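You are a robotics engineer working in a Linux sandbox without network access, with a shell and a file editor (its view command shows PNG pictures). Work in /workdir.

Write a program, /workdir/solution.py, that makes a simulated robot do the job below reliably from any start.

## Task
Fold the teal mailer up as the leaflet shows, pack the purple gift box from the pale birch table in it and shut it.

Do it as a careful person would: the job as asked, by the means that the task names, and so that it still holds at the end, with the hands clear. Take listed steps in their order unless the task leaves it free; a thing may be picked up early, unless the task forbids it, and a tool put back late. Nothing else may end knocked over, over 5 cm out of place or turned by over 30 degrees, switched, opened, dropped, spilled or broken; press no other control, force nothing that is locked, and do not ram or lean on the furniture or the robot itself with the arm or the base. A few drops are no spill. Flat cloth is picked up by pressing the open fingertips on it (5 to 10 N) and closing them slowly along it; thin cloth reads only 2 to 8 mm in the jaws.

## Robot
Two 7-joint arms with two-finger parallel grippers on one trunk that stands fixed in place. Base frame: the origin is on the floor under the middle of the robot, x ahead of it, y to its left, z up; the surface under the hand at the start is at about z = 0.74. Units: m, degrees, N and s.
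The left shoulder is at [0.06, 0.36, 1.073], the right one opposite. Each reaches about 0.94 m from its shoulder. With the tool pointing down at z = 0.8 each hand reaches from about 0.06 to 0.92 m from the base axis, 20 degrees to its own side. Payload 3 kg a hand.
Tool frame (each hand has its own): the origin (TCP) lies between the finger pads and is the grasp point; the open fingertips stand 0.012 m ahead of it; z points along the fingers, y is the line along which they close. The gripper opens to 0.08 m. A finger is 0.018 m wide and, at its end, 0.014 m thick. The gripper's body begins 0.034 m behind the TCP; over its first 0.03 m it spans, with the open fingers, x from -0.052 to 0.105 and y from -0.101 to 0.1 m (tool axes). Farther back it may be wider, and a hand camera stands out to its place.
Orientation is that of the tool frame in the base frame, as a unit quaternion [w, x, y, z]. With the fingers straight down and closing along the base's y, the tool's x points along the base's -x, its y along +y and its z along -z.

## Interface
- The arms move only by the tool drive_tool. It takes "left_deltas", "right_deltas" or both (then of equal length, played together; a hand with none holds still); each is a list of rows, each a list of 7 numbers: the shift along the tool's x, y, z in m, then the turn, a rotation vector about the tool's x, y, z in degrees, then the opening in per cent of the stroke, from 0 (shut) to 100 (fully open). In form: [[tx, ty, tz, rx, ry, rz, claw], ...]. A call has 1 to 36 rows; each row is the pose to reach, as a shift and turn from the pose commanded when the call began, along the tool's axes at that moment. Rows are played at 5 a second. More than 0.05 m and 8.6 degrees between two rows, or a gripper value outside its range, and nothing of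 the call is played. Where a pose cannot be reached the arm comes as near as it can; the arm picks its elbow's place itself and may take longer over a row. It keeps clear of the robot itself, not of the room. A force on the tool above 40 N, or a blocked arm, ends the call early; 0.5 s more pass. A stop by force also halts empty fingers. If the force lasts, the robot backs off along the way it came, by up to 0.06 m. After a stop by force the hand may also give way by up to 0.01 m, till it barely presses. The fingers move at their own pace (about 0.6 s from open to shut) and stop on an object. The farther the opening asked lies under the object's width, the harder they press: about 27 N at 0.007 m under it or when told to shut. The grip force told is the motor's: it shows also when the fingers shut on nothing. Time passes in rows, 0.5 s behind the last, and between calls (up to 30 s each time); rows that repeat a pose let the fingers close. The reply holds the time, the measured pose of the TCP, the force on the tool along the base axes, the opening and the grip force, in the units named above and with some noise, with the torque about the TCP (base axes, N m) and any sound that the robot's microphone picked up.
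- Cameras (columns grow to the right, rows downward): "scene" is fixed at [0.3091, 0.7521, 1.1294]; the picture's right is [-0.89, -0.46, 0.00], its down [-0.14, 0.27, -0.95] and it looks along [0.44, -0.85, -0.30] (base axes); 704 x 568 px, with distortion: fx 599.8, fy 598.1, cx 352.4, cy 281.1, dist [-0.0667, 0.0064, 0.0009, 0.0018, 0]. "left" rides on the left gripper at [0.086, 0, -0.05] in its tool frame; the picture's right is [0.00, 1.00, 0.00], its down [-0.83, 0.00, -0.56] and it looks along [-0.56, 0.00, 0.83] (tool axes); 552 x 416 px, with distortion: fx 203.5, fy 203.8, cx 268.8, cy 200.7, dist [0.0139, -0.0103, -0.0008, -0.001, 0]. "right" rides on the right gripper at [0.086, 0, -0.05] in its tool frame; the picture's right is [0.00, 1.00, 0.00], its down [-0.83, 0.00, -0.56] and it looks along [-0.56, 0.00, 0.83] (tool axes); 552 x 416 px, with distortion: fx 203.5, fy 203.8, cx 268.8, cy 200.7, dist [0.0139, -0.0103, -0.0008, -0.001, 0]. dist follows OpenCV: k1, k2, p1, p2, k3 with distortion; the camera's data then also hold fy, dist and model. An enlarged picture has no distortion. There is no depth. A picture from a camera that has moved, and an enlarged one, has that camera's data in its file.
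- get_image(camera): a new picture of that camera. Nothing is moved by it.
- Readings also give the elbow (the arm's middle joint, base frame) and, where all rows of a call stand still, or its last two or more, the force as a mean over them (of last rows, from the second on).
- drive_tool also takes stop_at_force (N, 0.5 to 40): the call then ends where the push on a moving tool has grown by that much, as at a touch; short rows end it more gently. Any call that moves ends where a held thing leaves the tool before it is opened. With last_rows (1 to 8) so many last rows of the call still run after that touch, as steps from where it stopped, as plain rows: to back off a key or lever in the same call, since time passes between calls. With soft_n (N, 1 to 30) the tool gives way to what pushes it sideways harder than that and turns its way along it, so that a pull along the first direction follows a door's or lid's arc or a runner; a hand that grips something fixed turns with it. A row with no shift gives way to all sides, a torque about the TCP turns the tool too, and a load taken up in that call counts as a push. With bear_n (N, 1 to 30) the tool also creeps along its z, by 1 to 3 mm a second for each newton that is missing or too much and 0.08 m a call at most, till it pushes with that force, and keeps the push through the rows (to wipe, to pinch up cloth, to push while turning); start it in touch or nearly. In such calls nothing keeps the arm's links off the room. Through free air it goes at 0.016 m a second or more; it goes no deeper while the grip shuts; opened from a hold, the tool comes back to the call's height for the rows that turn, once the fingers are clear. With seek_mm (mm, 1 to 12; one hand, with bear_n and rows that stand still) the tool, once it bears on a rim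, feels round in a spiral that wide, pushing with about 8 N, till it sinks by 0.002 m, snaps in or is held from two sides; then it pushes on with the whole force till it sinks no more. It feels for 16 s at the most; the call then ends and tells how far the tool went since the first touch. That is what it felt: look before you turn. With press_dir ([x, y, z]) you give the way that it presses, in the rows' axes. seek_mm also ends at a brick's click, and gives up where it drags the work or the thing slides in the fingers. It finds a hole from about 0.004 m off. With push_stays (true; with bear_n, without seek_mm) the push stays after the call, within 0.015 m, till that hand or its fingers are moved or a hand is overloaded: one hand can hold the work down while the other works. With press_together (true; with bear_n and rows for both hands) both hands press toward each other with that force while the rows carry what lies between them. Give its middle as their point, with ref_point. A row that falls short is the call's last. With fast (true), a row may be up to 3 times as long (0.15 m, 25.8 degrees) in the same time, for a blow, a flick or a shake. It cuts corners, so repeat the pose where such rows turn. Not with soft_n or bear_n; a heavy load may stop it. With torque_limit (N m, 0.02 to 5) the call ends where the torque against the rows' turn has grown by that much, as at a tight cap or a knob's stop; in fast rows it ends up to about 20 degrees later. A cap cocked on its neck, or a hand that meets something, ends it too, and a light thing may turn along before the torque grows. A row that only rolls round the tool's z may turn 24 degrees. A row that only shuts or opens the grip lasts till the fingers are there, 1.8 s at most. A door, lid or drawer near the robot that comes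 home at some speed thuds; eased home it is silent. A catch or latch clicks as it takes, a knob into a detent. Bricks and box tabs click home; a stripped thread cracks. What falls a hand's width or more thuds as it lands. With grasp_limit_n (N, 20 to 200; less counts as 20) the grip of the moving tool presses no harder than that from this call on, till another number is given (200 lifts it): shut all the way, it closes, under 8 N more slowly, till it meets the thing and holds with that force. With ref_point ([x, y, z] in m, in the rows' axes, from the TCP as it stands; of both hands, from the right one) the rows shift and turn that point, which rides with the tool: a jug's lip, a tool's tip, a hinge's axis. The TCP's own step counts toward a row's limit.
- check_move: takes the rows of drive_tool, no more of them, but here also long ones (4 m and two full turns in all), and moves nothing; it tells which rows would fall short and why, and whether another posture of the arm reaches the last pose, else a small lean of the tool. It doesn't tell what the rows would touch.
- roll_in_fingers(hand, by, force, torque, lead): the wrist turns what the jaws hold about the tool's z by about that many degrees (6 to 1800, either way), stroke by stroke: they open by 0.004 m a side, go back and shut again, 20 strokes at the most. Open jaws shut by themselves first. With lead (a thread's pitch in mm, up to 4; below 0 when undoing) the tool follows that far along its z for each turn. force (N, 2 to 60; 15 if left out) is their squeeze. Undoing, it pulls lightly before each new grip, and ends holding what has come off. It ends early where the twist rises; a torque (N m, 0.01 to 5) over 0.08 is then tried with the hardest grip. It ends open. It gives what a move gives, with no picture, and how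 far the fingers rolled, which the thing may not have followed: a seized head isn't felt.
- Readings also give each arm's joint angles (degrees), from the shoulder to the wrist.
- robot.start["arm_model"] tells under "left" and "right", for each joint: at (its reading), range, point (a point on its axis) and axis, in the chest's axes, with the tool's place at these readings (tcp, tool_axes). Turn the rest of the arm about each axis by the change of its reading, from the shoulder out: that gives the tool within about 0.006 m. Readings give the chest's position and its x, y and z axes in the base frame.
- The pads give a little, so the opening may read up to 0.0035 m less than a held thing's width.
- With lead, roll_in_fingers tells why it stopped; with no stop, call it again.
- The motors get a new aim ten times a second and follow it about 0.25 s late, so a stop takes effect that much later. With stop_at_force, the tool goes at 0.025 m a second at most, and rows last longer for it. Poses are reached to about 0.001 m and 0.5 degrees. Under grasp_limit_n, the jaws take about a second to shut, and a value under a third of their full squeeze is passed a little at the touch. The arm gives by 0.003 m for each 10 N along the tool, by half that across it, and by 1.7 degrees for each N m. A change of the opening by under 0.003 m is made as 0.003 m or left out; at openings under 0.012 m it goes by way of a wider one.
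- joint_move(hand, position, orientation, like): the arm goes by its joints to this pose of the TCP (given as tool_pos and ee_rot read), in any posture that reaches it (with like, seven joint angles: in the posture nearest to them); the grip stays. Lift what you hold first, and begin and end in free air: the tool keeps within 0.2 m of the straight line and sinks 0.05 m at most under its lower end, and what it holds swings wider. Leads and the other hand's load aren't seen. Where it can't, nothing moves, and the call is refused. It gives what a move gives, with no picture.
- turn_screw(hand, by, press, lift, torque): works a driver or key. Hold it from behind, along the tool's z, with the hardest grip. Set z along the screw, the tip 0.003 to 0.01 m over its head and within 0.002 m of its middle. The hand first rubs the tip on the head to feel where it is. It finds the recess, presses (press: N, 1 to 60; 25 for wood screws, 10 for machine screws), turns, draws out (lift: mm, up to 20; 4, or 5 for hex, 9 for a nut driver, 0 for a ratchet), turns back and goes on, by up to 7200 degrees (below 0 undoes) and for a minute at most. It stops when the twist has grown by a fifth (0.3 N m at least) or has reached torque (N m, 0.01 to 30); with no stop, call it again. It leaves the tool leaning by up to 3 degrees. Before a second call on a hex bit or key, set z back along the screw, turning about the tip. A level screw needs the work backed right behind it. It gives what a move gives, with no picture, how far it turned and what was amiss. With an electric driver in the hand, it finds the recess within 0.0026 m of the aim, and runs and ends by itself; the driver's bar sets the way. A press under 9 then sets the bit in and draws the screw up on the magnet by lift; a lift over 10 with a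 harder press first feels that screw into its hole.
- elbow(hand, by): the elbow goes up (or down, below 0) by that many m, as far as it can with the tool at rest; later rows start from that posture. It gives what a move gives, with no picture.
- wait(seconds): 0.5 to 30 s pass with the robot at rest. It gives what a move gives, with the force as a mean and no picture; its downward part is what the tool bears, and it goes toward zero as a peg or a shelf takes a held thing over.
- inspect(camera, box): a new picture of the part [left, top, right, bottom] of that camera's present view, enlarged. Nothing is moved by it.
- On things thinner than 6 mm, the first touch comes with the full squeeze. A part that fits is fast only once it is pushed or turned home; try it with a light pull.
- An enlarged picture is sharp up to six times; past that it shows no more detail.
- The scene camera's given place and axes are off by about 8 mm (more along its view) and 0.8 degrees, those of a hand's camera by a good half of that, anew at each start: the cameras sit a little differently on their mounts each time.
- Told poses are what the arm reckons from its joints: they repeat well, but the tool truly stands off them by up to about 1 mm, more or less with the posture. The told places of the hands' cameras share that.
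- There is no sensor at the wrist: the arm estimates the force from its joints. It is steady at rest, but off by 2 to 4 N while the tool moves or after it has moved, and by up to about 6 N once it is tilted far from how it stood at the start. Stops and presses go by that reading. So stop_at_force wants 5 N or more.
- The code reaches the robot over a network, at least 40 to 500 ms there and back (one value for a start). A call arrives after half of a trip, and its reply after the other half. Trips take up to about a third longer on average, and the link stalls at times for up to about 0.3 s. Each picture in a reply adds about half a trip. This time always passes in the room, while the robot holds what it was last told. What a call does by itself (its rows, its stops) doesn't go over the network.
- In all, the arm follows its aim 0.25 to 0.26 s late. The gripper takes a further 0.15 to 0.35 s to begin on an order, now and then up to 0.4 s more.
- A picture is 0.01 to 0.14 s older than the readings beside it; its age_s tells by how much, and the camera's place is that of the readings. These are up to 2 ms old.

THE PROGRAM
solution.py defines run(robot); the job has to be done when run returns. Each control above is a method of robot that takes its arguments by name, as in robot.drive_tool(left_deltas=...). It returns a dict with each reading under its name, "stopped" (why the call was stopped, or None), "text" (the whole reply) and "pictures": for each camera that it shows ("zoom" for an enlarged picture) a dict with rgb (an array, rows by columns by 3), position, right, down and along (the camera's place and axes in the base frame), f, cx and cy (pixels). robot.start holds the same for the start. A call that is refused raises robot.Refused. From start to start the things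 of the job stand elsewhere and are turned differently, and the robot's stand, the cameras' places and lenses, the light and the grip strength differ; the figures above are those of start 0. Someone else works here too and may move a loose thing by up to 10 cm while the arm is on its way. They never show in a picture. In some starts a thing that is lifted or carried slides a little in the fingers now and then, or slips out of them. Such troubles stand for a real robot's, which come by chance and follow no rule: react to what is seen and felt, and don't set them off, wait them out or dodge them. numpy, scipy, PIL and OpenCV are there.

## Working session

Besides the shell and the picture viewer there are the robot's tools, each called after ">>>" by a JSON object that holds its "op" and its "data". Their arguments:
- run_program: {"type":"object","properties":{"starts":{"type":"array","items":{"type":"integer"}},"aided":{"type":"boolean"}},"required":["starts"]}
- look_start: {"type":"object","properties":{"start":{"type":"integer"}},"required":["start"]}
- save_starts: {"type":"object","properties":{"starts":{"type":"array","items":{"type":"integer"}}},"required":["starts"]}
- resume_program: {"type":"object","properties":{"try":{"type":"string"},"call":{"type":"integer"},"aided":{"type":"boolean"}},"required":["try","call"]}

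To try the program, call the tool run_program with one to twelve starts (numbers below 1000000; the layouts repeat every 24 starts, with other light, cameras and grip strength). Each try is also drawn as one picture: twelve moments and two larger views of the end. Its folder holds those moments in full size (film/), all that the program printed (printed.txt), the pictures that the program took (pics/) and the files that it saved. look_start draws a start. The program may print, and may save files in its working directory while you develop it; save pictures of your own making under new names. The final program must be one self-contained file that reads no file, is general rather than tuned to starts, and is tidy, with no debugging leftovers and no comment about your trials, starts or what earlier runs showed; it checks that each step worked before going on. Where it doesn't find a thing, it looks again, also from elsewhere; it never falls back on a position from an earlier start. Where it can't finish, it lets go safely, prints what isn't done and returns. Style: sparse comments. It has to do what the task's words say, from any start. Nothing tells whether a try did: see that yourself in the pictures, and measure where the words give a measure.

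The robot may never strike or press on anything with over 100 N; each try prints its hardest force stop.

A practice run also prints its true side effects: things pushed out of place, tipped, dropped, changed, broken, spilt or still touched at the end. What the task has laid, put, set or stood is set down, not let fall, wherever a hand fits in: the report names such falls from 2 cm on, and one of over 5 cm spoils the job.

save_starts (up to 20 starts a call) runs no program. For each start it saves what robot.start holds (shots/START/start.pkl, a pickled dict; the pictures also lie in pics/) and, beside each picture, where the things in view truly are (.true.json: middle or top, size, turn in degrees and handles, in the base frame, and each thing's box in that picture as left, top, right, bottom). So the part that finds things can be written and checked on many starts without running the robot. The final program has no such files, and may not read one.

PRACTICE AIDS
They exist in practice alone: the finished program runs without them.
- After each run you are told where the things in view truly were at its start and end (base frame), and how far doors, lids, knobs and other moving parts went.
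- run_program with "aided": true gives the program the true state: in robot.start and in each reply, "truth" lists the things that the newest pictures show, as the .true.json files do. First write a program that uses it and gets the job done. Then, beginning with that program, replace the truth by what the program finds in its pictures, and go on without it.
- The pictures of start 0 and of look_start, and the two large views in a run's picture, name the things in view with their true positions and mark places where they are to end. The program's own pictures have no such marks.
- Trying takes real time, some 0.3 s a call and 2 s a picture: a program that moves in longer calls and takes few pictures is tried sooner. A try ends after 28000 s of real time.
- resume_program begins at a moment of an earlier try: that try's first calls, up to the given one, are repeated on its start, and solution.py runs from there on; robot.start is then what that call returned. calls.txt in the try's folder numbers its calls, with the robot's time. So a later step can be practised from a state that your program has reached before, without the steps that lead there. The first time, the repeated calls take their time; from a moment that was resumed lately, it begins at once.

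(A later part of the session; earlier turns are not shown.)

```bash
cd /workdir; sed -n 1,420p src/c_job.py
```

```text
# Hand poses, in the mailer's frame.
def on_card(x, y, tool, opening=0.0):
    return touching(vec(x, y, CARD), tool, OUTER_TIP, opening)


def on_side_wall(side, x, y, z, tool, opening=0.0):
    return touching(vec(side * x, y, z), tool, Z * TIP, opening)


def behind(hinge, out, angle, radius, tool, part=INNER_TIP):
    """A part of the hand against the underside of a flap that is raised by an angle."""
    return touching(hinge + swing(out, Z, angle) * radius + swing(out, Z, angle - 90) * CARD / 2, tool, part)


def lifting(hinge, out, angle, length, lean):
    """The finger's flank lifts a flap by its edge, until the fingertip can take over."""
    tool = leaning(out, lean)
    if angle + lean > 90:
        return behind(hinge, out, angle, length - 0.008, tool)
    return touching(hinge + swing(out, Z, angle) * length + tool[:, 2] * 0.008, tool, INNER_TIP)


def behind_ear(side, end, wall, angle, height, gap=0.0):
    out, back = X * side, Y * end
    inward = swing(back, Z, wall + 90)
    point = (out * 0.0835 + back * BASE_Y + Z * CARD / 2 + swing(back, Z, wall) * height
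             + swing(out, inward, angle) * 0.036 + swing(out, inward, angle - 90) * (CARD / 2 + gap))
    heading = np.clip(angle - 25, -10, 85 if end > 0 else 65)
    tool = leaning(swing(out, -back, heading), 22)
    return touching(point, tool, INNER_TIP + Y * FINGER * np.sign(tool[:, 1] @ swing(out, -back, heading + 90)))


def astride(side, x, z, lean, opening):
    return vec(side * x, -0.005, z), axes(swing(X * side, Z, 270 - lean), -Y), opening


def rolling(side, wall, roll, lean, radius=0.036):
    """The inner finger of an open hand on the side flap, whose end is rolled over the outer wall."""
    opening, flap = 0.03, wall + roll
    steps = ((wall, WALL), (wall + roll / 2, 0.0047), (flap, radius), (flap - 90, CARD / 2), (270 - lean, -TIP),
             (-lean, opening / 2 + (FINGER if flap + lean <= 180 else 0)))
    x, _, z = vec(BASE_X, 0, CARD / 2) + sum(swing(X, Z, angle) * length for angle, length in steps)
    return astride(side, x, z, lean, opening)


def lid_way(angle):
    """The direction of a lid that is tipped from upright towards the front."""
    return swing(Z, -Y, angle)


def behind_lid(point, lean, opening):
    """The tip of the rear finger's pad at a point."""
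    return touching(point + lid_way(lean + 90) * opening / 2, axes(-lid_way(lean), X), Z * TIP, opening)


class LidFlap:
    """A wing or the tuck flap, folded between the jaws: the rear finger pushes it over onto the lid."""

    def __init__(self, hand, hinge, out, inward, length, tool):
        self.hand, self.hinge, self.out, self.inward, self.length, self.tool = hand, hinge, out, inward, length, tool

    def jaws(self, along, pad, opening=0.034):
        return touching(self.hinge + self.out * along + self.inward * (pad - opening / 2), self.tool, OUTER_TIP, opening)

    def flattening(self):
        poses = []
        for angle in np.linspace(95, 150, 10):
            radius = self.length - np.interp(angle, [90, 150], [0.011, 0.008])
            pad = radius * sin(angle) + CARD / 2
            poses.append(self.jaws(radius * cos(angle), pad, pad + np.interp(angle, [100, 140], [0.0095, 0.002])))
        return poses + [self.jaws(0.006 - self.length, CARD, 0)] * 6

    def leaving(self):
        shut = self.flattening()[-1]
        return [shifted(shut, self.inward * inward + self.out * out, opening)
                for inward, out, opening in ((0.015, 0, 0.04), (0.02, 0.02, 0.048), (0.02, 0.06, 0.048))]


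def wing_flap(side, lid):
    out, up = X * side, lid_way(lid)
    return LidFlap(HANDS[side], LID_HINGE + out * LID_X + up * 0.047, out, lid_way(lid + 90), WING, axes(-swing(up, out, 66), -out))


def tuck_flap():
    return LidFlap("right", LID_HINGE + Z * LID_LENGTH - X * 0.015, Z, -Y, TUCK, axes(-swing(Z, X, 15), X))


OVERVIEWS = [(0.52, 0.26), (0.6, 0.34), (0.44, 0.2)]
BLANK_MIDDLE = vec(0, 0.05, 0)
DRAG_SPOTS = [vec(side * x, y, CARD) for side in HANDS for x, y in (
    (0.155, 0), (0.11, 0), (0.105, 0.072), (0.105, -0.072), (0.045, -0.07), (0.08, 0.155), (0.035, 0.205), (0.04, 0.1), (0.02, 0.03))]
DRAG_TOOLS = {hand: leaning(-Y * side, 8.5) for side, hand in HANDS.items()}


class Job:
    def __init__(self, robot):
        self.robot, self.arms = robot, Arms(robot)
        self.start_views = {hand: View(robot.start["pictures"][hand], hand, self.arms.aim[hand]) for hand in HANDS.values()}
        self.state = dict.fromkeys(CREASES, 0.0)
        self.gift = self.station = self.parking = None

    @property
    def box(self):
        return frame_of(self.state)

    @property
    def lid(self):
        return self.state["back"] + self.state["lid"] - 90

    @property
    def viewpoints(self):
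        return {hand: self.station.pose((vec(0.04, -side * 0.25, 0.3), leaning(swing(-X, -Y * side, 60), 20), 0.08))
                for side, hand in HANDS.items()}

    # Looking

    def view(self, hand, points=None):
        """A picture from a hand's camera, enlarged on some points if there are any."""
        pose, start = self.arms.measured(hand), self.start_views[hand]
        if points is None:
            return View(self.robot.get_image(camera=hand)["pictures"][hand], hand, pose)
        pixels = start.project(start.tcp + (points - pose[0]) @ pose[1] @ start.tool.T, self.state)
        size = start.size * min(1, ((np.ptp(pixels, axis=0) + 36) / start.size).max())
        corner = np.clip((pixels.min(0) + pixels.max(0) - size) / 2, 0, start.size - size)
        box = [int(value) for value in (*corner, *(corner + size))]
        return View(self.robot.inspect(camera=hand, box=box)["pictures"]["zoom"], hand, pose)

    def views(self, points=None):
        return [self.view(hand, points) for hand in HANDS.values()]

    def overview(self, ahead, aside):
        """Pictures of the whole table, taken with the fingers straight down."""
        self.arms.retire({hand: (vec(ahead, 0.04 - side * aside, TABLE + 0.29), axes(-Z, -X), 0.08) for side, hand in HANDS.items()})
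        return self.views()

    def find(self, views, faces, colour, area, state):
        """Search the table for a thing by its colour and outline; None if it is not there."""
        plan, tracker = Plan(views, state), Tracker(faces, colour, views)
        middle = corners_of(faces({**state, "x": 0, "y": 0, "yaw": 0})).mean(0)
        guesses = [{**state, **dict(zip(PLACE, (*(patch.mean(0) - turn(Z * yaw) @ middle)[:2], yaw)))}
                   for patch in plan.patches(plan.share(lambda rgb: colour(rgb) > 0) > 0.4, area)[:2] for yaw in range(0, 360, 10)]
        if not guesses:
            return None
        found = [tracker.search(guess, {"x": 0.01, "y": 0.01, "yaw": 5}) for guess in sorted(guesses, key=tracker.overlap)[-3:]]
        return tracker.refine(max(found, key=tracker.overlap), {"x": 0.02, "y": 0.02, "yaw": 10})

    def survey(self):
        """Find the blank, the gift and the table's edge, and choose where to work."""
        views = []
        for place in OVERVIEWS:
            views += self.overview(*place)
            plan, blank = Plan(views, self.state), self.find(views, mailer_faces, tealness, 0.015, self.state)
            self.gift = self.find(views, gift_faces, purpleness, 0.0015, {})
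            edge = blank and plan.near_edge(frame_of(blank).point(BLANK_MIDDLE)[0])
            if edge and self.gift:
                break
        else:
            raise Unfinished("the mailer, the gift box or the table's edge was not found")
        self.state, room = blank, plan.room(edge)
        self.station = max((edge.child(0, y, 0) for y in np.arange(0, 0.17, 0.01)),
                           key=lambda frame: min(room(frame.point(vec(0.1, 0.05, 0))), 0.21))
        self.parking = max((self.station.child(0.075, y, -90) for y in np.arange(-0.38, -0.3, 0.01)),
                           key=lambda frame: min(room(frame.origin), 0.08))

    def calibrate(self):
        """Learn how the cameras sit on the hands from several views of the flat blank, then measure the edge again."""
        outline, views, wide = corners_of(mailer_faces(self.state)), [], []
        for side, hand in HANDS.items():
            for yaw in (115, 60, 0):
                towards = swing(-X, -Y * side, yaw)
                self.arms.go(hand, (self.box.point(BLANK_MIDDLE) + towards * 0.08 - Y * side * 0.08 + Z * 0.25, axes(-Z, towards), 0.08))
                views.append(self.view(hand, outline))
            wide.append(self.view(hand))
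            self.arms.retire(self.viewpoints)
        mounts = {key: spread for keys in MOUNT.values() for key, spread in zip(keys, [0.005] * 3 + [0.7] * 3)}
        tracker = Tracker(mailer_faces, tealness, views + self.views(outline))
        self.state = tracker.refine(self.state, {"x": 0.01, "y": 0.01, "yaw": 2, **mounts})
        edge = Plan(wide, self.state).near_edge(self.station.origin[0] + 0.03)
        if edge:
            self.station = edge.child(0, edge.local(self.station.origin)[1], 0)

    def look(self, expected):
        """Measure the mailer again after a step that should have changed it as expected, but may have done so only in part."""
        self.arms.retire(self.viewpoints)
        guesses = [{**self.state, **{key: value + (self.state[key] - value) * t for key, value in expected.items()}} for t in (0, 0.45, 1)]
        views = self.views(corners_of([face for guess in guesses for face in mailer_faces(guess)]))
        state, agreement = fit_mailer(views, guesses, expected)
        self.state = state

    def look_for_gift(self, views):
        self.gift = self.find(views, gift_faces, purpleness, 0.0015, {**self.state, "lift": 0.0})

    # Common moves

    def play(self, hand, poses, **options):
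        return self.arms.go(hand, *map(self.box.pose, poses), **options)

    def reach(self, hand, pose):
        self.arms.go(hand, *self.arms.over_to(hand, self.box.pose(pose)))

    def hold(self, hand, pose, depth):
        self.reach(hand, shifted(pose, Z * 0.005))
        self.play(hand, [shifted(pose, -Z * depth)], step=0.002)
        if self.arms.force(hand)[2] < 3:
            raise Setback("the holding hand met nothing")

    def hold_base(self, side, x, y):
        self.hold(HANDS[side], (vec(side * x, y, CARD + TIP), axes(-Z, -Y), 0.0176), 0.004)

    def holds_gift(self):
        return self.arms.gripping("right") and abs(self.arms.opening("right") - GIFT[1]) < 0.006

    def back_off(self):
        """Put down what is held, let go and draw both hands back along their fingers."""
        if self.holds_gift():
            with suppress(Setback):
                self.arms.go("right", shifted(self.arms.aim["right"], Z * (TABLE + 0.017 - self.arms.aim["right"][0][2])),
                             step=0.005, stop_at_force=10)
        for hand in reversed(HANDS.values()):
            with suppress(Setback):
                if self.arms.aim[hand][0][2] < TRAVEL_Z - 0.02:
                    if self.arms.opening(hand) > 0.001:
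                        self.arms.grip(hand, min(0.08, self.arms.opening(hand) + 0.012), grasp_limit_n=200)
                    self.arms.go(hand, shifted(self.arms.aim[hand], self.arms.aim[hand][1][:, 2] * -0.05), step=0.01)

    def achieve(self, what, step, expected, done, tries=3):
        """Repeat a step until the pictures show that it worked."""
        for attempt in range(tries):
            try:
                foreseen = step(attempt)
            except Setback as setback:
                print(f"Setback while trying to {what}: {setback}")
                self.back_off()
                foreseen = None
            self.look(foreseen or expected)
            if done():
                return
        raise Unfinished(f"could not {what}")

    def fold(self, what, step, angles):
        """A folding step: each crease has its usual angle and, if it is to be checked, the least that will do."""
        self.achieve(what, step, {crease: angle[0] for crease, angle in angles.items()},
                     lambda: all(self.state[crease] > angle[-1] for crease, angle in angles.items() if len(angle) > 1))

    # Moving things about

    def stroke(self, spots, middle, shift, spin, tools=DRAG_TOOLS, depth=0.003):
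        """Drag what lies under the fingertips."""
        def at(hand, t, height):
            return touching(middle + shift * t + turn(Z * spin * t) @ (spots[hand] - middle) + Z * height, tools[hand], OUTER_TIP)

        self.arms.move({hand: self.arms.over_to(hand, at(hand, 0, 0.004)) for hand in spots})
        self.arms.move({hand: [at(hand, 0, -depth)] for hand in spots}, step=0.002)
        count = int((norm(shift) + 0.003 * abs(spin)) / 0.008) + 1
        self.arms.move({hand: [at(hand, t, -depth) for t in np.arange(1, count + 1) / count] for hand in spots})

    def drag_spots(self, middle, shift, spin):
        """For each hand, the points on the blank that it can follow through a stroke, as their start, middle and end."""
        tracks = [np.array([middle + shift * t + turn(Z * spin * t) @ (self.box.point(spot) - middle) for t in (0, 0.5, 1)])
                  for spot in DRAG_SPOTS]
        return {hand: [track for track in tracks if self.station.local(track)[:, 0].min() > 0.02
                       and all(within_reach(hand, touching(point, tool, OUTER_TIP)) for point in track)]
                for hand, tool in DRAG_TOOLS.items()}

    def drag_blank(self, goal):
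        middle, spin = self.box.point(BLANK_MIDDLE), wrap(goal.yaw - self.box.yaw)
        shift = goal.point(BLANK_MIDDLE) - middle
        if abs(spin) > 20:
            shift += goal.axes[:, 0] * 0.07
            spin *= norm(shift) < 0.05
        shift, spin = shift * min(1.12, 0.1 / norm(shift)), np.clip(spin * 1.2, -42, 42)
        for part in (1, 0.6):
            tracks = self.drag_spots(middle, shift * part, spin * part)
            pairs = [(left[0], right[0]) for left in tracks["left"] for right in tracks["right"] if (left - right)[:, 1].min() > 0.17]
            if pairs:
                pair = max(pairs, key=lambda p: norm(p[0] - p[1]) - norm(p[0] + p[1] - 2 * middle))
                self.stroke(dict(zip(HANDS.values(), pair)), middle, shift * part, spin * part)
                break
        else:
            singles = [{hand: track[0]} for hand in tracks for track in tracks[hand]]
            if not singles:
                raise Unfinished("the blank is out of reach")
            spin = 0
            self.stroke(min(singles, key=lambda one: norm(sum(one.values()) - middle - shift * 0.4)), middle, shift * part, 0)
        yaw = self.box.yaw + 0.83 * spin * part
        return dict(zip(PLACE, (*(middle + 0.88 * shift * part - turn(Z * yaw) @ BLANK_MIDDLE)[:2], yaw)))

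    def is_at(self, goal, tolerance=0.005):
        return abs(wrap(goal.yaw - self.box.yaw)) < 2.5 and norm(goal.local(self.box.origin) * vec(1, 0.4, 0)) < tolerance

    def place_blank(self, tolerance):
        """Bring the blank to the edge, so that a finger can get under the overhanging ends of its flaps."""
        goal = self.station.child(0.025, 0, 0)
        if not self.is_at(goal, tolerance):
            self.achieve("bring the blank to the table's edge", lambda _: self.drag_blank(goal), {}, lambda: self.is_at(goal, tolerance), 20)

    def carry(self, depth, yaw):
        """Move the mailer by its front wall."""
        goal = self.station.child(depth, 0, yaw)
        grip = vec(0.03, -0.052, 0.027), axes(-Z, -X), 0.036

        def step(_):
            self.reach("left", grip)
            self.arms.grip("left", 0)
            lifted = shifted(grip, Z * 0.002, 0)
            self.arms.go("left", self.box.pose(lifted), goal.pose(lifted), goal.pose(shifted(grip, 0, 0)), step=0.015, twist=6, carrying=True)
            self.arms.grip("left", grip[2])

        if not self.is_at(goal):
            place = (*goal.origin[:2], self.box.yaw + wrap(goal.yaw - self.box.yaw))
            self.achieve("move the mailer", step, dict(zip(PLACE, place)), lambda: self.is_at(goal))

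    def gift_grasp(self, gift, height, opening):
        along = gift.axes[:, 0] * np.sign(gift.axes[:, 0] @ vec(-0.3, -1, 0))
        return gift.origin + Z * height, axes(-Z, along), opening

    def take_gift(self, height):
        """Grip the gift across its width; it is looked at again from just above, as it may have been moved."""
        hovering = False
        for attempt in range(8):
            if not self.gift:
                self.look_for_gift(self.overview(*OVERVIEWS[attempt % 3]))
                hovering = False
                continue
            gift = frame_of(self.gift)
            grasp = self.gift_grasp(gift, height, 0.078)
            if not within_reach("right", grasp):
                top, near = gift.origin + Z * GIFT[2], (SHOULDERS["right"] - gift.origin) * vec(1, 0.4, 0)
                self.stroke({"right": top}, top, near / norm(near) * 0.07, 0, {"right": leaning(near, 20)}, 0.002)
                self.gift = None
                continue
            hover = shifted(grasp, Z * (0.065 - height))
            self.arms.go("right", *([hover] * 2 if hovering else self.arms.over_to("right", hover)))
            self.look_for_gift([self.view("right")])
            hovering = True
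            if self.gift and norm(frame_of(self.gift).origin - gift.origin) < 0.008 and abs(wrap(self.gift["yaw"] - gift.yaw, 180)) < 8:
                break
        else:
            raise Unfinished("the gift box was not found")
        grasp = self.gift_grasp(frame_of(self.gift), height, 0.078)
        self.gift = None
        self.arms.go("right", shifted(grasp, Z * 0.025), grasp, step=0.01, stop_at_force=10)
        self.arms.grip("right", 0, grasp_limit_n=20)
        if not self.holds_gift():
            raise Setback("the gift box is not in the fingers")

    def set_gift_down(self, pose, opening):
        try:
            self.arms.go("right", pose, step=0.005, stop_at_force=12, carrying=True)
        except Setback:
            if self.arms.aim["right"][0][2] > pose[0][2] + 0.012:
                raise
        self.arms.grip("right", opening, grasp_limit_n=200)

    def park_gift(self, _):
        self.take_gift(0.017)
        goal = self.gift_grasp(self.parking, 0.017, 0)
        self.arms.go("right", shifted(self.arms.aim["right"], Z * 0.03), shifted(goal, Z * 0.03), step=0.02, carrying=True)
        self.set_gift_down(goal, 0.07)
        self.arms.go("right", shifted(goal, Z * 0.05, 0.078))
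        self.look_for_gift([self.view("right")])

    def gift_parked(self):
        return bool(self.gift) and norm(frame_of(self.gift).origin - self.parking.origin) < 0.03

    # Folding

    def fold_front(self, attempt):
        hinge = vec(-0.055, -BASE_Y, CARD / 2)
        arc = [lifting(hinge, -Y, angle, WALL, np.interp(angle, [20, 60], [25, 10])) for angle in np.linspace(0, 143 + 6 * attempt, 25)]
        self.hold("left", on_card(0.03, 0.035, leaning(Y, 20), 0.05), 0.006)
        self.reach("right", shifted(arc[0], vec(0, -0.02, -0.004)))
        self.play("right", [shifted(arc[0], vec(0, -0.002, -0.004))], step=0.003)
        self.play("right", arc)
        self.arms.pause(SET_TIME)
        self.play("right", arc[:10:-2])

    def fold_back(self, attempt):
        """Lift the lid by its far edge, then push the back wall over with the heel of the hand and the fingertips."""
        hinge, tool = vec(-0.05, BASE_Y, CARD / 2), leaning(Y, 45)
        lift = [lifting(hinge, Y, angle, 0.181, 25) for angle in (*np.linspace(0, 15, 6), *np.linspace(20, 95, 16), *np.linspace(88, 30, 7))]
        heel = [behind(hinge, Y, angle, 0.108, tool, HEEL) for angle in np.linspace(35, 80, 12)]
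        tips = [behind(hinge, Y, angle, 0.038, tool) for angle in np.linspace(82, 144 + 6 * attempt, 17)]
        self.hold("right", on_card(0.03, -0.02, leaning(-Y, 20), 0.05), 0.006)
        self.reach("left", shifted(lift[0], vec(0, 0.02, -0.004)))
        self.play("left", [shifted(lift[0], vec(0, 0.002, -0.004))], step=0.003)
        self.play("left", lift)
        self.play("left", [shifted(lift[-1], Y * 0.05), shifted(heel[0], Y * 0.09), shifted(heel[0], Y * 0.03)])
        self.play("left", heel + tips, step=0.012)
        self.arms.pause(SET_TIME)
        clear = behind(hinge, Y, 68, 0.038, tool)
        self.play("left", tips[::-2] + [clear, shifted(clear, vec(0, 0.08, 0.02)), shifted(clear, vec(0, 0.2, 0.12))])
        self.play("right", [shifted(on_card(0.03, -0.02, leaning(-Y, 20), 0.05), vec(0, y, z)) for y, z in ((0, 0.03), (-0.02, 0.08), (-0.1, 0.15))])

    def fold_ears(self, side, attempt):
        hand, out, most = HANDS[side], X * side, 143 + 6 * attempt
        self.hold(HANDS[-side], on_card(-side * 0.15, 0, leaning(-out, 10), 0.05), 0.004)
        for end, name in ((-1, "front"), (1, "back")):
            wall = self.state[name] + 2
            start = behind_ear(side, end, wall, -8, 0.021, 0.004)
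            above = shifted(start, out * 0.04 + Z * 0.07)
            if end < 0:
                self.reach(hand, above)
            self.play(hand, [above, shifted(start, out * 0.015 + Z * 0.02), start])
            self.play(hand, [behind_ear(side, end, wall, angle, np.interp(angle, [95, 155], [0.021, 0.0105])) for angle in np.linspace(-8, most, 27)])
            self.arms.pause(SET_TIME)
            back = [behind_ear(side, end, wall, angle, 0.013) for angle in np.linspace(most, 95, 6)]
            self.play(hand, back + [shifted(back[-1], out * 0.012 + Z * 0.035), shifted(back[-1], out * 0.04 + Z * 0.08)], step=0.02)

    def raise_side(self, side, _):
        hand, out, tool = HANDS[side], X * side, leaning(vec(side, -0.15, 0), 40)
        arc = [behind(vec(side * BASE_X, -0.043, CARD / 2), out, angle, np.interp(angle, [0, 90], [0.082, 0.087]), tool)
               for angle in (*np.linspace(-11, 96, 25), *np.linspace(90, 30, 9))]
        self.hold_base(-side, 0.04, -0.002)
        self.reach(hand, shifted(arc[0], out * 0.03))
        self.play(hand, arc + [shifted(arc[-1], out * 0.04)])

    def roll_side(self, side, _):
        """Roll the side flap over the ears and press its tab home."""
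        hand, other = HANDS[side], HANDS[-side]
```

```bash
cd /workdir; sed -n 420,560p src/c_job.py; cat build.sh; cat dev/tail.py; cat dev/lg.sh; cat dev/obs.py; cat dev/t_survey.py
```

```text
        hand, other = HANDS[side], HANDS[-side]
        if self.state[other + " outer"] > 70:
            self.hold(other, on_side_wall(-side, 0.0867, -0.005, 0.047, leaning(vec(-side, -0.3, 0), 35)), 0.0045)
        else:
            # Dragging the other two ears together pulls the front and back walls upright.
            tool = leaning(-X * side, 35)
            self.reach(other, on_side_wall(-side, 0.0865, 0, 0.056, tool, 0.08))
            self.play(other, [on_side_wall(-side, 0.0865, 0, 0.046, tool, 0.08)], step=0.002)
            self.play(other, [on_side_wall(-side, 0.0865, 0, 0.045 - 0.007 * t, tool, 0.077 - 0.023 * t) for t in np.linspace(0, 1, 8)])
        way = [rolling(side, wall, 0, 30) for wall in np.linspace(min(33, self.state[hand + " outer"] - 10), 90, 12)]
        way += [rolling(side, 90, roll, np.interp(roll, [0, 70], [30, 15])) for roll in np.linspace(0, 74, 11)]
        way += [rolling(side, 90, roll, np.interp(roll, [76, 130], [15, 0]), np.interp(roll, [76, 115, 140], [0.0225, 0.026, 0.035]))
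                for roll in np.linspace(76, 140, 12)]
        self.reach(hand, shifted(way[0], X * side * 0.025))
        self.play(hand, way)
        way = [astride(side, 0.072 + 0.005 * t, 0.032 - 0.008 * t, -10 * t, 0.03 - 0.008 * t) for t in np.linspace(0, 1, 5)]
        way += [astride(side, 0.077 + 0.003 * t, 0.024 - 0.004 * t, -10, 0.022 - 0.008 * t) for t in np.linspace(0, 1, 5)]
        self.play(hand, way + [astride(side, 0.082, 0.02, -10, 0)] * 5)
        for lean in (12, 15, 17):
            if self.play(hand, [astride(side, 0.0833, 0.021, lean, 0), astride(side, 0.0833, 0.019, -5, 0)], twist=3):
                break
        self.play(hand, [astride(side, 0.0833, 0.021, 0, 0.03)] * 5)

    def bend_wings(self, _):
        """Give both wings a first bend, so that they fold the right way when they are squeezed."""
        up, inward = lid_way(self.lid), lid_way(self.lid + 90)

        def pinch(side, angle, opening, radius=0.028):
            way = swing(X * side, inward, angle)
            return self.box.pose((LID_HINGE + X * side * LID_X + up * 0.062 + way * radius, axes(-swing(up, way, 75), -way), opening))

        def both(steps, **options):
            self.arms.move({hand: [pinch(side, *step) for step in steps] for side, hand in HANDS.items()}, **options)

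        self.arms.move({hand: self.arms.over_to(hand, pinch(side, 0, 0.04, 0.07)) for side, hand in HANDS.items()})
        both([(0, 0.04)] * 2 + [(0, 0)] * 5, step=0.015)
        both([(angle, 0) for angle in (*np.linspace(0, 52, 10), *np.linspace(45, 25, 4))] + [(25, 0.02)] * 4 + [(25, 0.02, 0.07)], step=0.015)

    def squeeze_wing(self, side):
        flap = wing_flap(side, self.lid)
        self.hold_base(-side, 0.03, -0.022)
        self.reach(flap.hand, flap.jaws(0.06, 0.003))
        self.play(flap.hand, [flap.jaws(0.04, 0.003)])
        self.play(flap.hand, [flap.jaws(*place) for place in ((0.029, 0.004), (0.021, 0.015), (0.012, 0.0215), (0.001, 0.0245))], step=0.0035)
        self.play(flap.hand, flap.flattening())
        return flap

    def fold_right_wing(self, _):
        flap = self.squeeze_wing(1)
        self.play("right", flap.leaving(), step=0.005)

    def fold_left_wing_and_tuck(self, _):
        """The left hand keeps its wing squeezed onto the lid and so holds the lid upright for the tuck flap."""
        self.squeeze_wing(-1)
        self.arms.retire({"right": self.viewpoints["right"]})
        self.play("left", [wing_flap(-1, lid).flattening()[-1] for lid in np.linspace(self.lid, 0, 9)])
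        tuck = tuck_flap()
        self.reach("right", tuck.jaws(0.058, -0.0245))
        self.play("right", [tuck.jaws(0.028, -0.0245)])
        self.play("right", [tuck.jaws(*place) for place in ((0.028, -0.0175), (0.028, 0.004), (0.0195, 0.02), (0.008, 0.0275), (0, 0.0265))], step=0.004)
        self.play("right", tuck.flattening())
        self.arms.pause(SET_TIME / 2)
        self.play("right", tuck.leaving(), step=0.005)
        self.play("left", wing_flap(-1, 0).leaving(), step=0.005)

    def hold_left_wall(self):
        self.hold("left", on_side_wall(-1, 0.0872, -0.02, 0.047, leaning(vec(-1, -0.2, 0), 40)), 0.007)

    def pack(self, _):
        """The gift comes in from the front, just over the wall, and the gripper's body pushes the lid back."""
        def at(y, height):
            return vec(0, y, 0.0245 + height), axes(-Z, X), 0.0

        self.hold_left_wall()
        self.take_gift(0.0245)
        self.arms.go("right", shifted(self.arms.aim["right"], Z * 0.03), self.box.pose(shifted(at(-0.1, 0.03), X * 0.16)), step=0.02, carrying=True)
        self.play("right", [at(-0.1, 0.04), at(-0.09, 0.053)], step=0.02, carrying=True)
        self.play("right", [at(0, 0.053)], step=0.008, carrying=True)
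        self.set_gift_down(self.box.pose(at(0, CARD)), 0.0545)
        self.play("right", [shifted(at(y, height), 0, 0.0545) for y, height in ((0, 0.042), (-0.04, 0.054), (-0.09, 0.062))], step=0.008)

    def gift_packed(self):
        self.look_for_gift(self.views())
        return bool(self.gift) and (np.abs(self.box.local(frame_of(self.gift).origin))[:2] < (0.03, 0.025)).all()

    def close(self, _):
        """The rear finger swings the lid over while the front finger guides the tuck flap in behind the front wall."""
        hinge = LID_HINGE + X * 0.02

        def on_lid(angle, radius=0.07):
            overhang = (LID_LENGTH - radius) * np.tan(np.radians(max(-angle, 0)))
            return hinge + lid_way(angle) * radius + lid_way(angle - 90) * (CARD / 2 + overhang)

        def guiding(angle, tuck, radius):
            span = hinge + lid_way(angle) * LID_LENGTH + lid_way(angle + tuck) * radius + lid_way(angle + tuck - 90) * CARD / 2 - on_lid(angle)
            return behind_lid(on_lid(angle), np.degrees(np.arctan2(-span[2], -span[1])), norm(span))

        self.hold_left_wall()
        self.reach("right", behind_lid(on_lid(self.lid, 0.088) + Y * 0.015, 0, 0.075))
        self.play("right", [behind_lid(on_lid(angle, np.interp(angle, [10, 45], [0.088, 0.07])), np.interp(angle, [30, 60], [0, -5]), 0.075)
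                            for angle in np.linspace(self.lid, 60, 26)])
        way = [behind_lid(on_lid(60), -5, opening) for opening in np.linspace(0.075, 0.05, 7)]
        way += [guiding(np.interp(tuck, [60, 110], [60, 62]), tuck, 0.026) for tuck in np.linspace(56, 110, 14)]
        self.play("right", way + [guiding(62 + 11 * t, 108, 0.026 - 0.007 * t) for t in np.linspace(0, 1, 8)])
        self.play("right", [behind_lid(on_lid(73 + 7 * t), 22 - 22 * t, 0.03 + 0.03 * t) for t in np.linspace(0, 1, 8)])
        self.play("right", [behind_lid(on_lid(angle), 0, 0.06) for angle in np.linspace(81, 94, 12)])
        self.arms.pause(SET_TIME)

    def run(self):
        self.survey()
        if not self.gift_parked():
            self.achieve("put the gift box aside", self.park_gift, {}, self.gift_parked, 4)
        self.place_blank(0.012)
        self.calibrate()
        self.place_blank(0.004)
        self.fold("raise the front wall", self.fold_front, {"front": (84, 70)})
        self.fold("raise the back wall", self.fold_back, {"back": (77, 66), "lid": (-23,)})
        self.carry(0.06, -90)
        for side, hand in HANDS.items():
            self.fold(f"fold the {hand} ears", partial(self.fold_ears, side), {f"{hand} front ear": (84, 62), f"{hand} back ear": (84, 62)})
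        for side, hand in reversed(HANDS.items()):
            self.carry(0.03, -90 - 7 * side)
            self.fold(f"raise the {hand} side", partial(self.raise_side, side), {hand + " outer": (42, 28)})
            locked = ["front", "back", *(f"{hand} {part}" for part in ("top", "inner", "front ear", "back ear"))]
            self.fold(f"lock the {hand} side", partial(self.roll_side, side), {hand + " outer": (89, 80), **dict.fromkeys(locked, (89,))})
        self.carry(max(0.045, 0.58 - self.station.origin[0]), -90)
        self.fold("bend the wings", self.bend_wings, {"left wing": (23, 10), "right wing": (23, 10)})
        self.fold("fold the right wing", self.fold_right_wing, {"right wing": (94, 78)})
        self.fold("fold the left wing and the tuck flap", self.fold_left_wing_and_tuck, {"left wing": (103, 78), "tuck": (92, 60), "lid": (-9,)})
        self.achieve("pack the gift box", self.pack, {"lid": -32, "tuck": 72}, self.gift_packed, 4)
        self.fold("shut the lid", self.close, {"lid": (90, 84), "tuck": (90,)})


def run(robot):
    job = Job(robot)
    try:
        job.run()
        print("Done: the mailer is folded, packed and shut.")
    except (Unfinished, Setback, robot.Refused) as problem:
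        print(f"Not finished: {problem}.")
        job.back_off()
#!/bin/sh
# build.sh [extra dev files]: without arguments the final program
cd /workdir; { cat src/a_motion.py; printf '\n\n'; cat src/b_vision.py; printf '\n\n'; cat src/c_job.py; for f in "$@"; do cat dev/$f.py; done; } > solution.py; python3 -c "compile(open('solution.py').read(),'s','exec')"


# ---- development harness ----
import pickle as _pk, builtins as _bi, traceback as _tb
np.set_printoptions(precision=4, suppress=True, linewidth=220)
_log = open("log.txt", "w")
def log(*a): _bi.print(*a, file=_log, flush=True)
class Logged:
    def __init__(s, robot):
        s.r, s.start, s.Refused, s.n, s.truth, s.t = robot, robot.start, robot.Refused, 0, {}, 0
    def __getattr__(s, name):
        def call(**kw):
            r = getattr(s.r, name)(**kw); s.n += 1; s.t = r.get("time_s", s.t)
            for t in r.get("truth") or []:
                key = t["name"].replace("teal mailer ", "")
                if key == "gift box" and t["yaw"] in (3.0, 5.0): key = "other"
                if "pictures" in r and r["pictures"]: s.truth[key] = t
            if name in ("drive_tool", "joint_move", "wait"):
                hs = [h for h in HANDS.values() if name == "wait" or h + "_deltas" in kw or kw.get("hand") == h]
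                extra = [l for l in r["text"].split("\n") if not l.startswith(("left_", "right_", "time_s", "chest", "left joints", "right joints", "stops so far"))]
                log(f"#{s.n} t={s.t} {name[:5]} n={len(kw.get(hs[0] + '_deltas', []))}", *[f"{h[0]} p={vec(*r[h + '_tool_pos'])} F={r[h + '_wrist_force']} w={r[h + '_width']} g={r[h + '_finger_force']} q={np.round(r[h + '_joint angles']).astype(int)}" for h in hs], " | ".join(extra)[:300])
            return r
        return call
NAMES = {"front": "front wall", "back": "back wall", "lid": "lid", "tuck": "tuck flap"}
for _h in HANDS.values():
    NAMES.update({f"{_h} {a}": f"{_h} {b}" for a, b in (("front ear",) * 2, ("back ear",) * 2, ("wing", "lid wing"), ("outer", "outer wall"), ("top", "wall top"), ("inner", "inner wall"))})
def abbr(k): return "".join(w[0] for w in k.split()) if " " in k else k[:2]
class Dev(Job):
    count = 0
    def view(s, hand, points=None):
        v = Job.view(s, hand, points); s.__dict__.setdefault("seen", []).append(v); return v
    def true_state(s):
        T = s.robot.truth; d = {k: T[n]["now"] for k, n in NAMES.items() if n in T}
        if "teal mailer" in T: m = T["teal mailer"]; d.update(x=m["centre"][0], y=m["centre"][1], yaw=m["yaw"])
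        return d
    def true_gift(s):
        g = s.robot.truth.get("gift box"); return g and dict(x=g["centre"][0], y=g["centre"][1], yaw=g["yaw"], lift=g["centre"][2] - 0.7505)
    def record(s, kind, prior, expected=None):
        s.count += 1
        views = [{**v.__dict__, "rgb": v.raw} for v in s.__dict__.pop("seen", [])]
        for v in views: v.pop("raw")
        if SAVE: _pk.dump(dict(kind=kind, step=s.__dict__.get("what"), prior=prior, expected=expected, got=dict(s.state), gift=s.gift, truth=s.true_state(), true_gift=s.true_gift(), views=views, station=s.station and (*s.station.origin[:2], s.station.yaw)), open(f"obs{s.count:02d}.pkl", "wb"))
    def compare(s, tag):
        T = s.true_state()
        if "x" not in T: return log("  ", tag, "est", {abbr(k): round(float(v), 3) for k, v in s.state.items() if "camera" not in k and abs(v) > 1e-4})
        log(f"   {tag} obs{s.count:02d} true=({T['x']},{T['y']},{T['yaw']}) err=({1000*(s.state['x']-T['x']):.1f},{1000*(s.state['y']-T['y']):.1f},{wrap(s.state['yaw']-T['yaw']):.1f})",
            *[f"{abbr(k)}={T[k]:.0f}/{s.state[k]:.0f}" for k in CREASES if k in T and max(abs(T[k]), abs(s.state[k])) > 2])
        if TRUTH:
            if abs(wrap(s.state["yaw"] - T["yaw"])) < 0.5: T.pop("yaw")
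            s.state.update(T)
    def survey(s):
        s.robot.truth.clear(); Job.survey(s); s.record("survey", {}); s.compare("survey")
        o = s.robot.truth.get("other"); log("   station", s.station.origin, s.station.yaw, "true edge", o and o["centre"][0] - 0.21, "parking", s.parking.origin, "gift", s.gift, s.true_gift())
    def calibrate(s):
        p = dict(s.state); s.robot.truth.clear(); Job.calibrate(s); s.record("calibrate", p); s.compare("calibrate")
        log("   station", s.station.origin, s.station.yaw, "mount", vec(*[s.state[k] for h in MOUNT for k in MOUNT[h]]))
    def look(s, expected):
        p = dict(s.state); s.robot.truth.clear(); Job.look(s, expected)
        if s.robot.truth and any(k in CREASES and k not in s.true_state() for k in [*expected, "lid"][:3]) and any(k in CREASES for k in expected):
            P = corners_of(mailer_faces(s.state))[22:40].mean(0); v = s.start_views["left"]; pose = s.arms.measured("left")
            u = np.clip(v.project(v.tcp + (P - pose[0]) @ pose[1] @ v.tool.T, {}), 30, 380)
            s.robot.inspect(camera="left", box=[int(u[0]) - 16, int(u[1]) - 12, int(u[0]) + 16, int(u[1]) + 12])
        s.record("look", p, expected); s.compare("look")
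    def look_for_gift(s, views):
        Job.look_for_gift(s, views); s.record("gift", dict(s.state)); T = s.true_gift()
        log(f"   gift obs{s.count:02d}", s.gift and vec(*[s.gift[k] for k in PLACE]), "true", T)
        if TRUTH: s.gift = T
    def achieve(s, what, *a):
        s.what = what; log(f"== {what} (call {s.robot.n}, t={s.robot.t})", "STATE", {k: round(float(v), 5) for k, v in s.state.items() if abs(v) > 1e-6}, "STATION", [round(float(v), 5) for f in (s.station, s.parking) for v in (*f.origin[:2], f.yaw)])
        Job.achieve(s, what, *a)
_view_init = View.__init__
def _keep_raw(s, picture, hand, pose): _view_init(s, picture, hand, pose); s.raw = np.uint8(picture["rgb"]); s.opening = pose[2]
View.__init__ = _keep_raw
def run(robot):
    job = Dev(Logged(robot))
    try:
        main(job); print("Done", job.robot.n, job.robot.t)
    except (Unfinished, Setback, robot.Refused) as problem:
        print(f"Not finished: {problem}.", job.robot.n); job.back_off()
    except Exception:
        print(_tb.format_exc()[-900:])
def main(job): job.run()
TRUTH, SAVE = False, True
#!/bin/sh
for r in "$@"; do for d in /workdir/runs/$r*; do echo "#### $d"; grep -v '^#' $d/log.txt | sed 's/STATE.*//; s/np.float64//g' | cut -c1-230; done; done
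import sys, pickle, glob, time, warnings
warnings.simplefilter('ignore')
exec(open('/workdir/src/a_motion.py').read() + '\n' + open('/workdir/src/b_vision.py').read() + '\n' + open('/workdir/src/c_job.py').read())
from PIL import Image
def load(path):
    o = pickle.load(open(path, 'rb')); vs = []
    for d in o['views']:
        pic = dict(rgb=d['rgb'], position=d['centre'], right=d['axes'][0], down=d['axes'][1], along=d['axes'][2], f=d['focal'][0], fy=d['focal'][1], cx=d['middle'][0], cy=d['middle'][1], dist=d['lens'])
        v = View(pic, d['hand'], (d['tcp'], d['tool'], d['opening'])); v.raw = d['rgb']; vs.append(v)
    o['views'] = vs; return o
def overlay(v, faces, state, gain=1.0, col=(255, 255, 0)):
    im = np.ascontiguousarray(np.clip(v.raw * gain, 0, 255).astype(np.uint8))
    if state:
        cs, _ = cv2.findContours(v.paint(faces(state), state), cv2.RETR_LIST, cv2.CHAIN_APPROX_NONE); cv2.drawContours(im, cs, -1, col, 1)
    return im
def sheet(ims, cols=4, w=400):
    ims = [cv2.resize(i, (w, w * 416 // 552), interpolation=cv2.INTER_AREA) for i in ims]; ims += [0 * ims[0]] * (-len(ims) % cols)
    Image.fromarray(np.vstack([np.hstack(ims[i:i + cols]) for i in range(0, len(ims), cols)])).save('/workdir/tmp/m.png')
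def abbr(k): return "".join(w[0] for w in k.split()) if " " in k else k[:2]
if __name__ == '__main__':
    ims = []
    for a in sys.argv[3:]:
        r, ns = a.split(':')
        for n in ns.split(','):
            o = load(glob.glob(f'/workdir/runs/{r}*/obs{int(n):02d}.pkl')[0] if '_' not in r else f'/workdir/runs/{r}/obs{int(n):02d}.pkl')
            for v in o['views']:
                ims.append(overlay(v, gift_faces, o['gift']) if o['kind'] == 'gift' else overlay(v, mailer_faces, o['got'], 1.2))
    sheet(ims, int(sys.argv[1]), int(sys.argv[2]))
import sys, json, pickle, time
exec(open('/workdir/src/a_motion.py').read() + '\n' + open('/workdir/src/b_vision.py').read())
from PIL import Image
ims=[]
for s in map(int, sys.argv[1:]):
    st = pickle.load(open(f'/workdir/shots/{s}/start.pkl','rb')); th={}
    for cam in ('scene','left','right'):
        for t in json.load(open(f'/workdir/shots/{s}/pics/000_{cam}.true.json'))['things']:
            if t['name']=='teal mailer': th['m']=vec(*t['centre'][:2],t['yaw'])
            if t['name']=='gift box': th['y' if t['yaw'] in (3,5) else 'G']=vec(*t['centre'][:2],t['yaw'])
    class R: start=st
    arms=Arms(R); t0=time.time()
    views=[View(st['pictures'][h],h,arms.aim[h]) for h in HANDS.values()]
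    plan=Plan(views,{}); state=dict.fromkeys(CREASES,0.0)
    patch=plan.patches(plan.share(lambda rgb: tealness(rgb)>0)>0.4,0.01)[0]
    tr=Tracker(mailer_faces,tealness,views); mid=patch.mean(0)
    gs=[{**state,**dict(zip(PLACE,(*(mid-turn(Z*a)@vec(0,0.05,0))[:2],a)))} for a in range(0,360,10)]
    g=tr.search(max(gs,key=tr.overlap),{'x':0.01,'y':0.01,'yaw':4}); g=tr.refine(g,{'x':0.02,'y':0.02,'yaw':8})
    e=vec(*(g[k] for k in PLACE))-th['m']
    edge=plan.near_edge(patch[:,0].mean())
    pp=plan.patches(plan.share(lambda rgb: purpleness(rgb)>0)>0.4,0.0015)
    out=''
    if pp:
        tg=Tracker(gift_faces,purpleness,views); m=pp[0].mean(0)
        q=tg.search(max([dict(x=m[0],y=m[1],yaw=a) for a in range(0,180,15)],key=tg.overlap),{'x':0.006,'y':0.006,'yaw':8}); q=tg.refine(q,{'x':0.02,'y':0.02,'yaw':15})
        eg=vec(*(q[k] for k in PLACE))-th['G']; out=f'gift n={len(pp)} {1000*eg[0]:.0f} {1000*eg[1]:.0f} {wrap(eg[2],180):.0f} ag {tg.agreement(q):.2f}'
    print(s,f'blank {1000*e[0]:.0f} {1000*e[1]:.0f} {wrap(e[2]):.1f} ag {tr.agreement(g):.2f}', 'edge', edge and f'{1000*(edge.origin[0]-th["y"][0]+0.21):.0f} {edge.yaw:.1f}', out, f'{time.time()-t0:.1f}s')
    if edge:
        room=plan.room(edge); D=room.__closure__[[c.cell_contents.__class__ for c in room.__closure__].index(np.ndarray)].cell_contents
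        im=np.nan_to_num(np.nanmean(plan.layers,0)).astype(np.uint8); im[D==0]=im[D==0]//2+[120,0,0]
        ims.append(cv2.resize(im[::-1,::-1],None,fx=0.6,fy=0.6,interpolation=cv2.INTER_AREA))
ims=ims[:12]; ims+= [0*ims[0]]*(-len(ims)%3)
Image.fromarray(np.vstack([np.hstack(ims[i:i+3]) for i in range(0,len(ims),3)])).save('/workdir/tmp/m.png')
```

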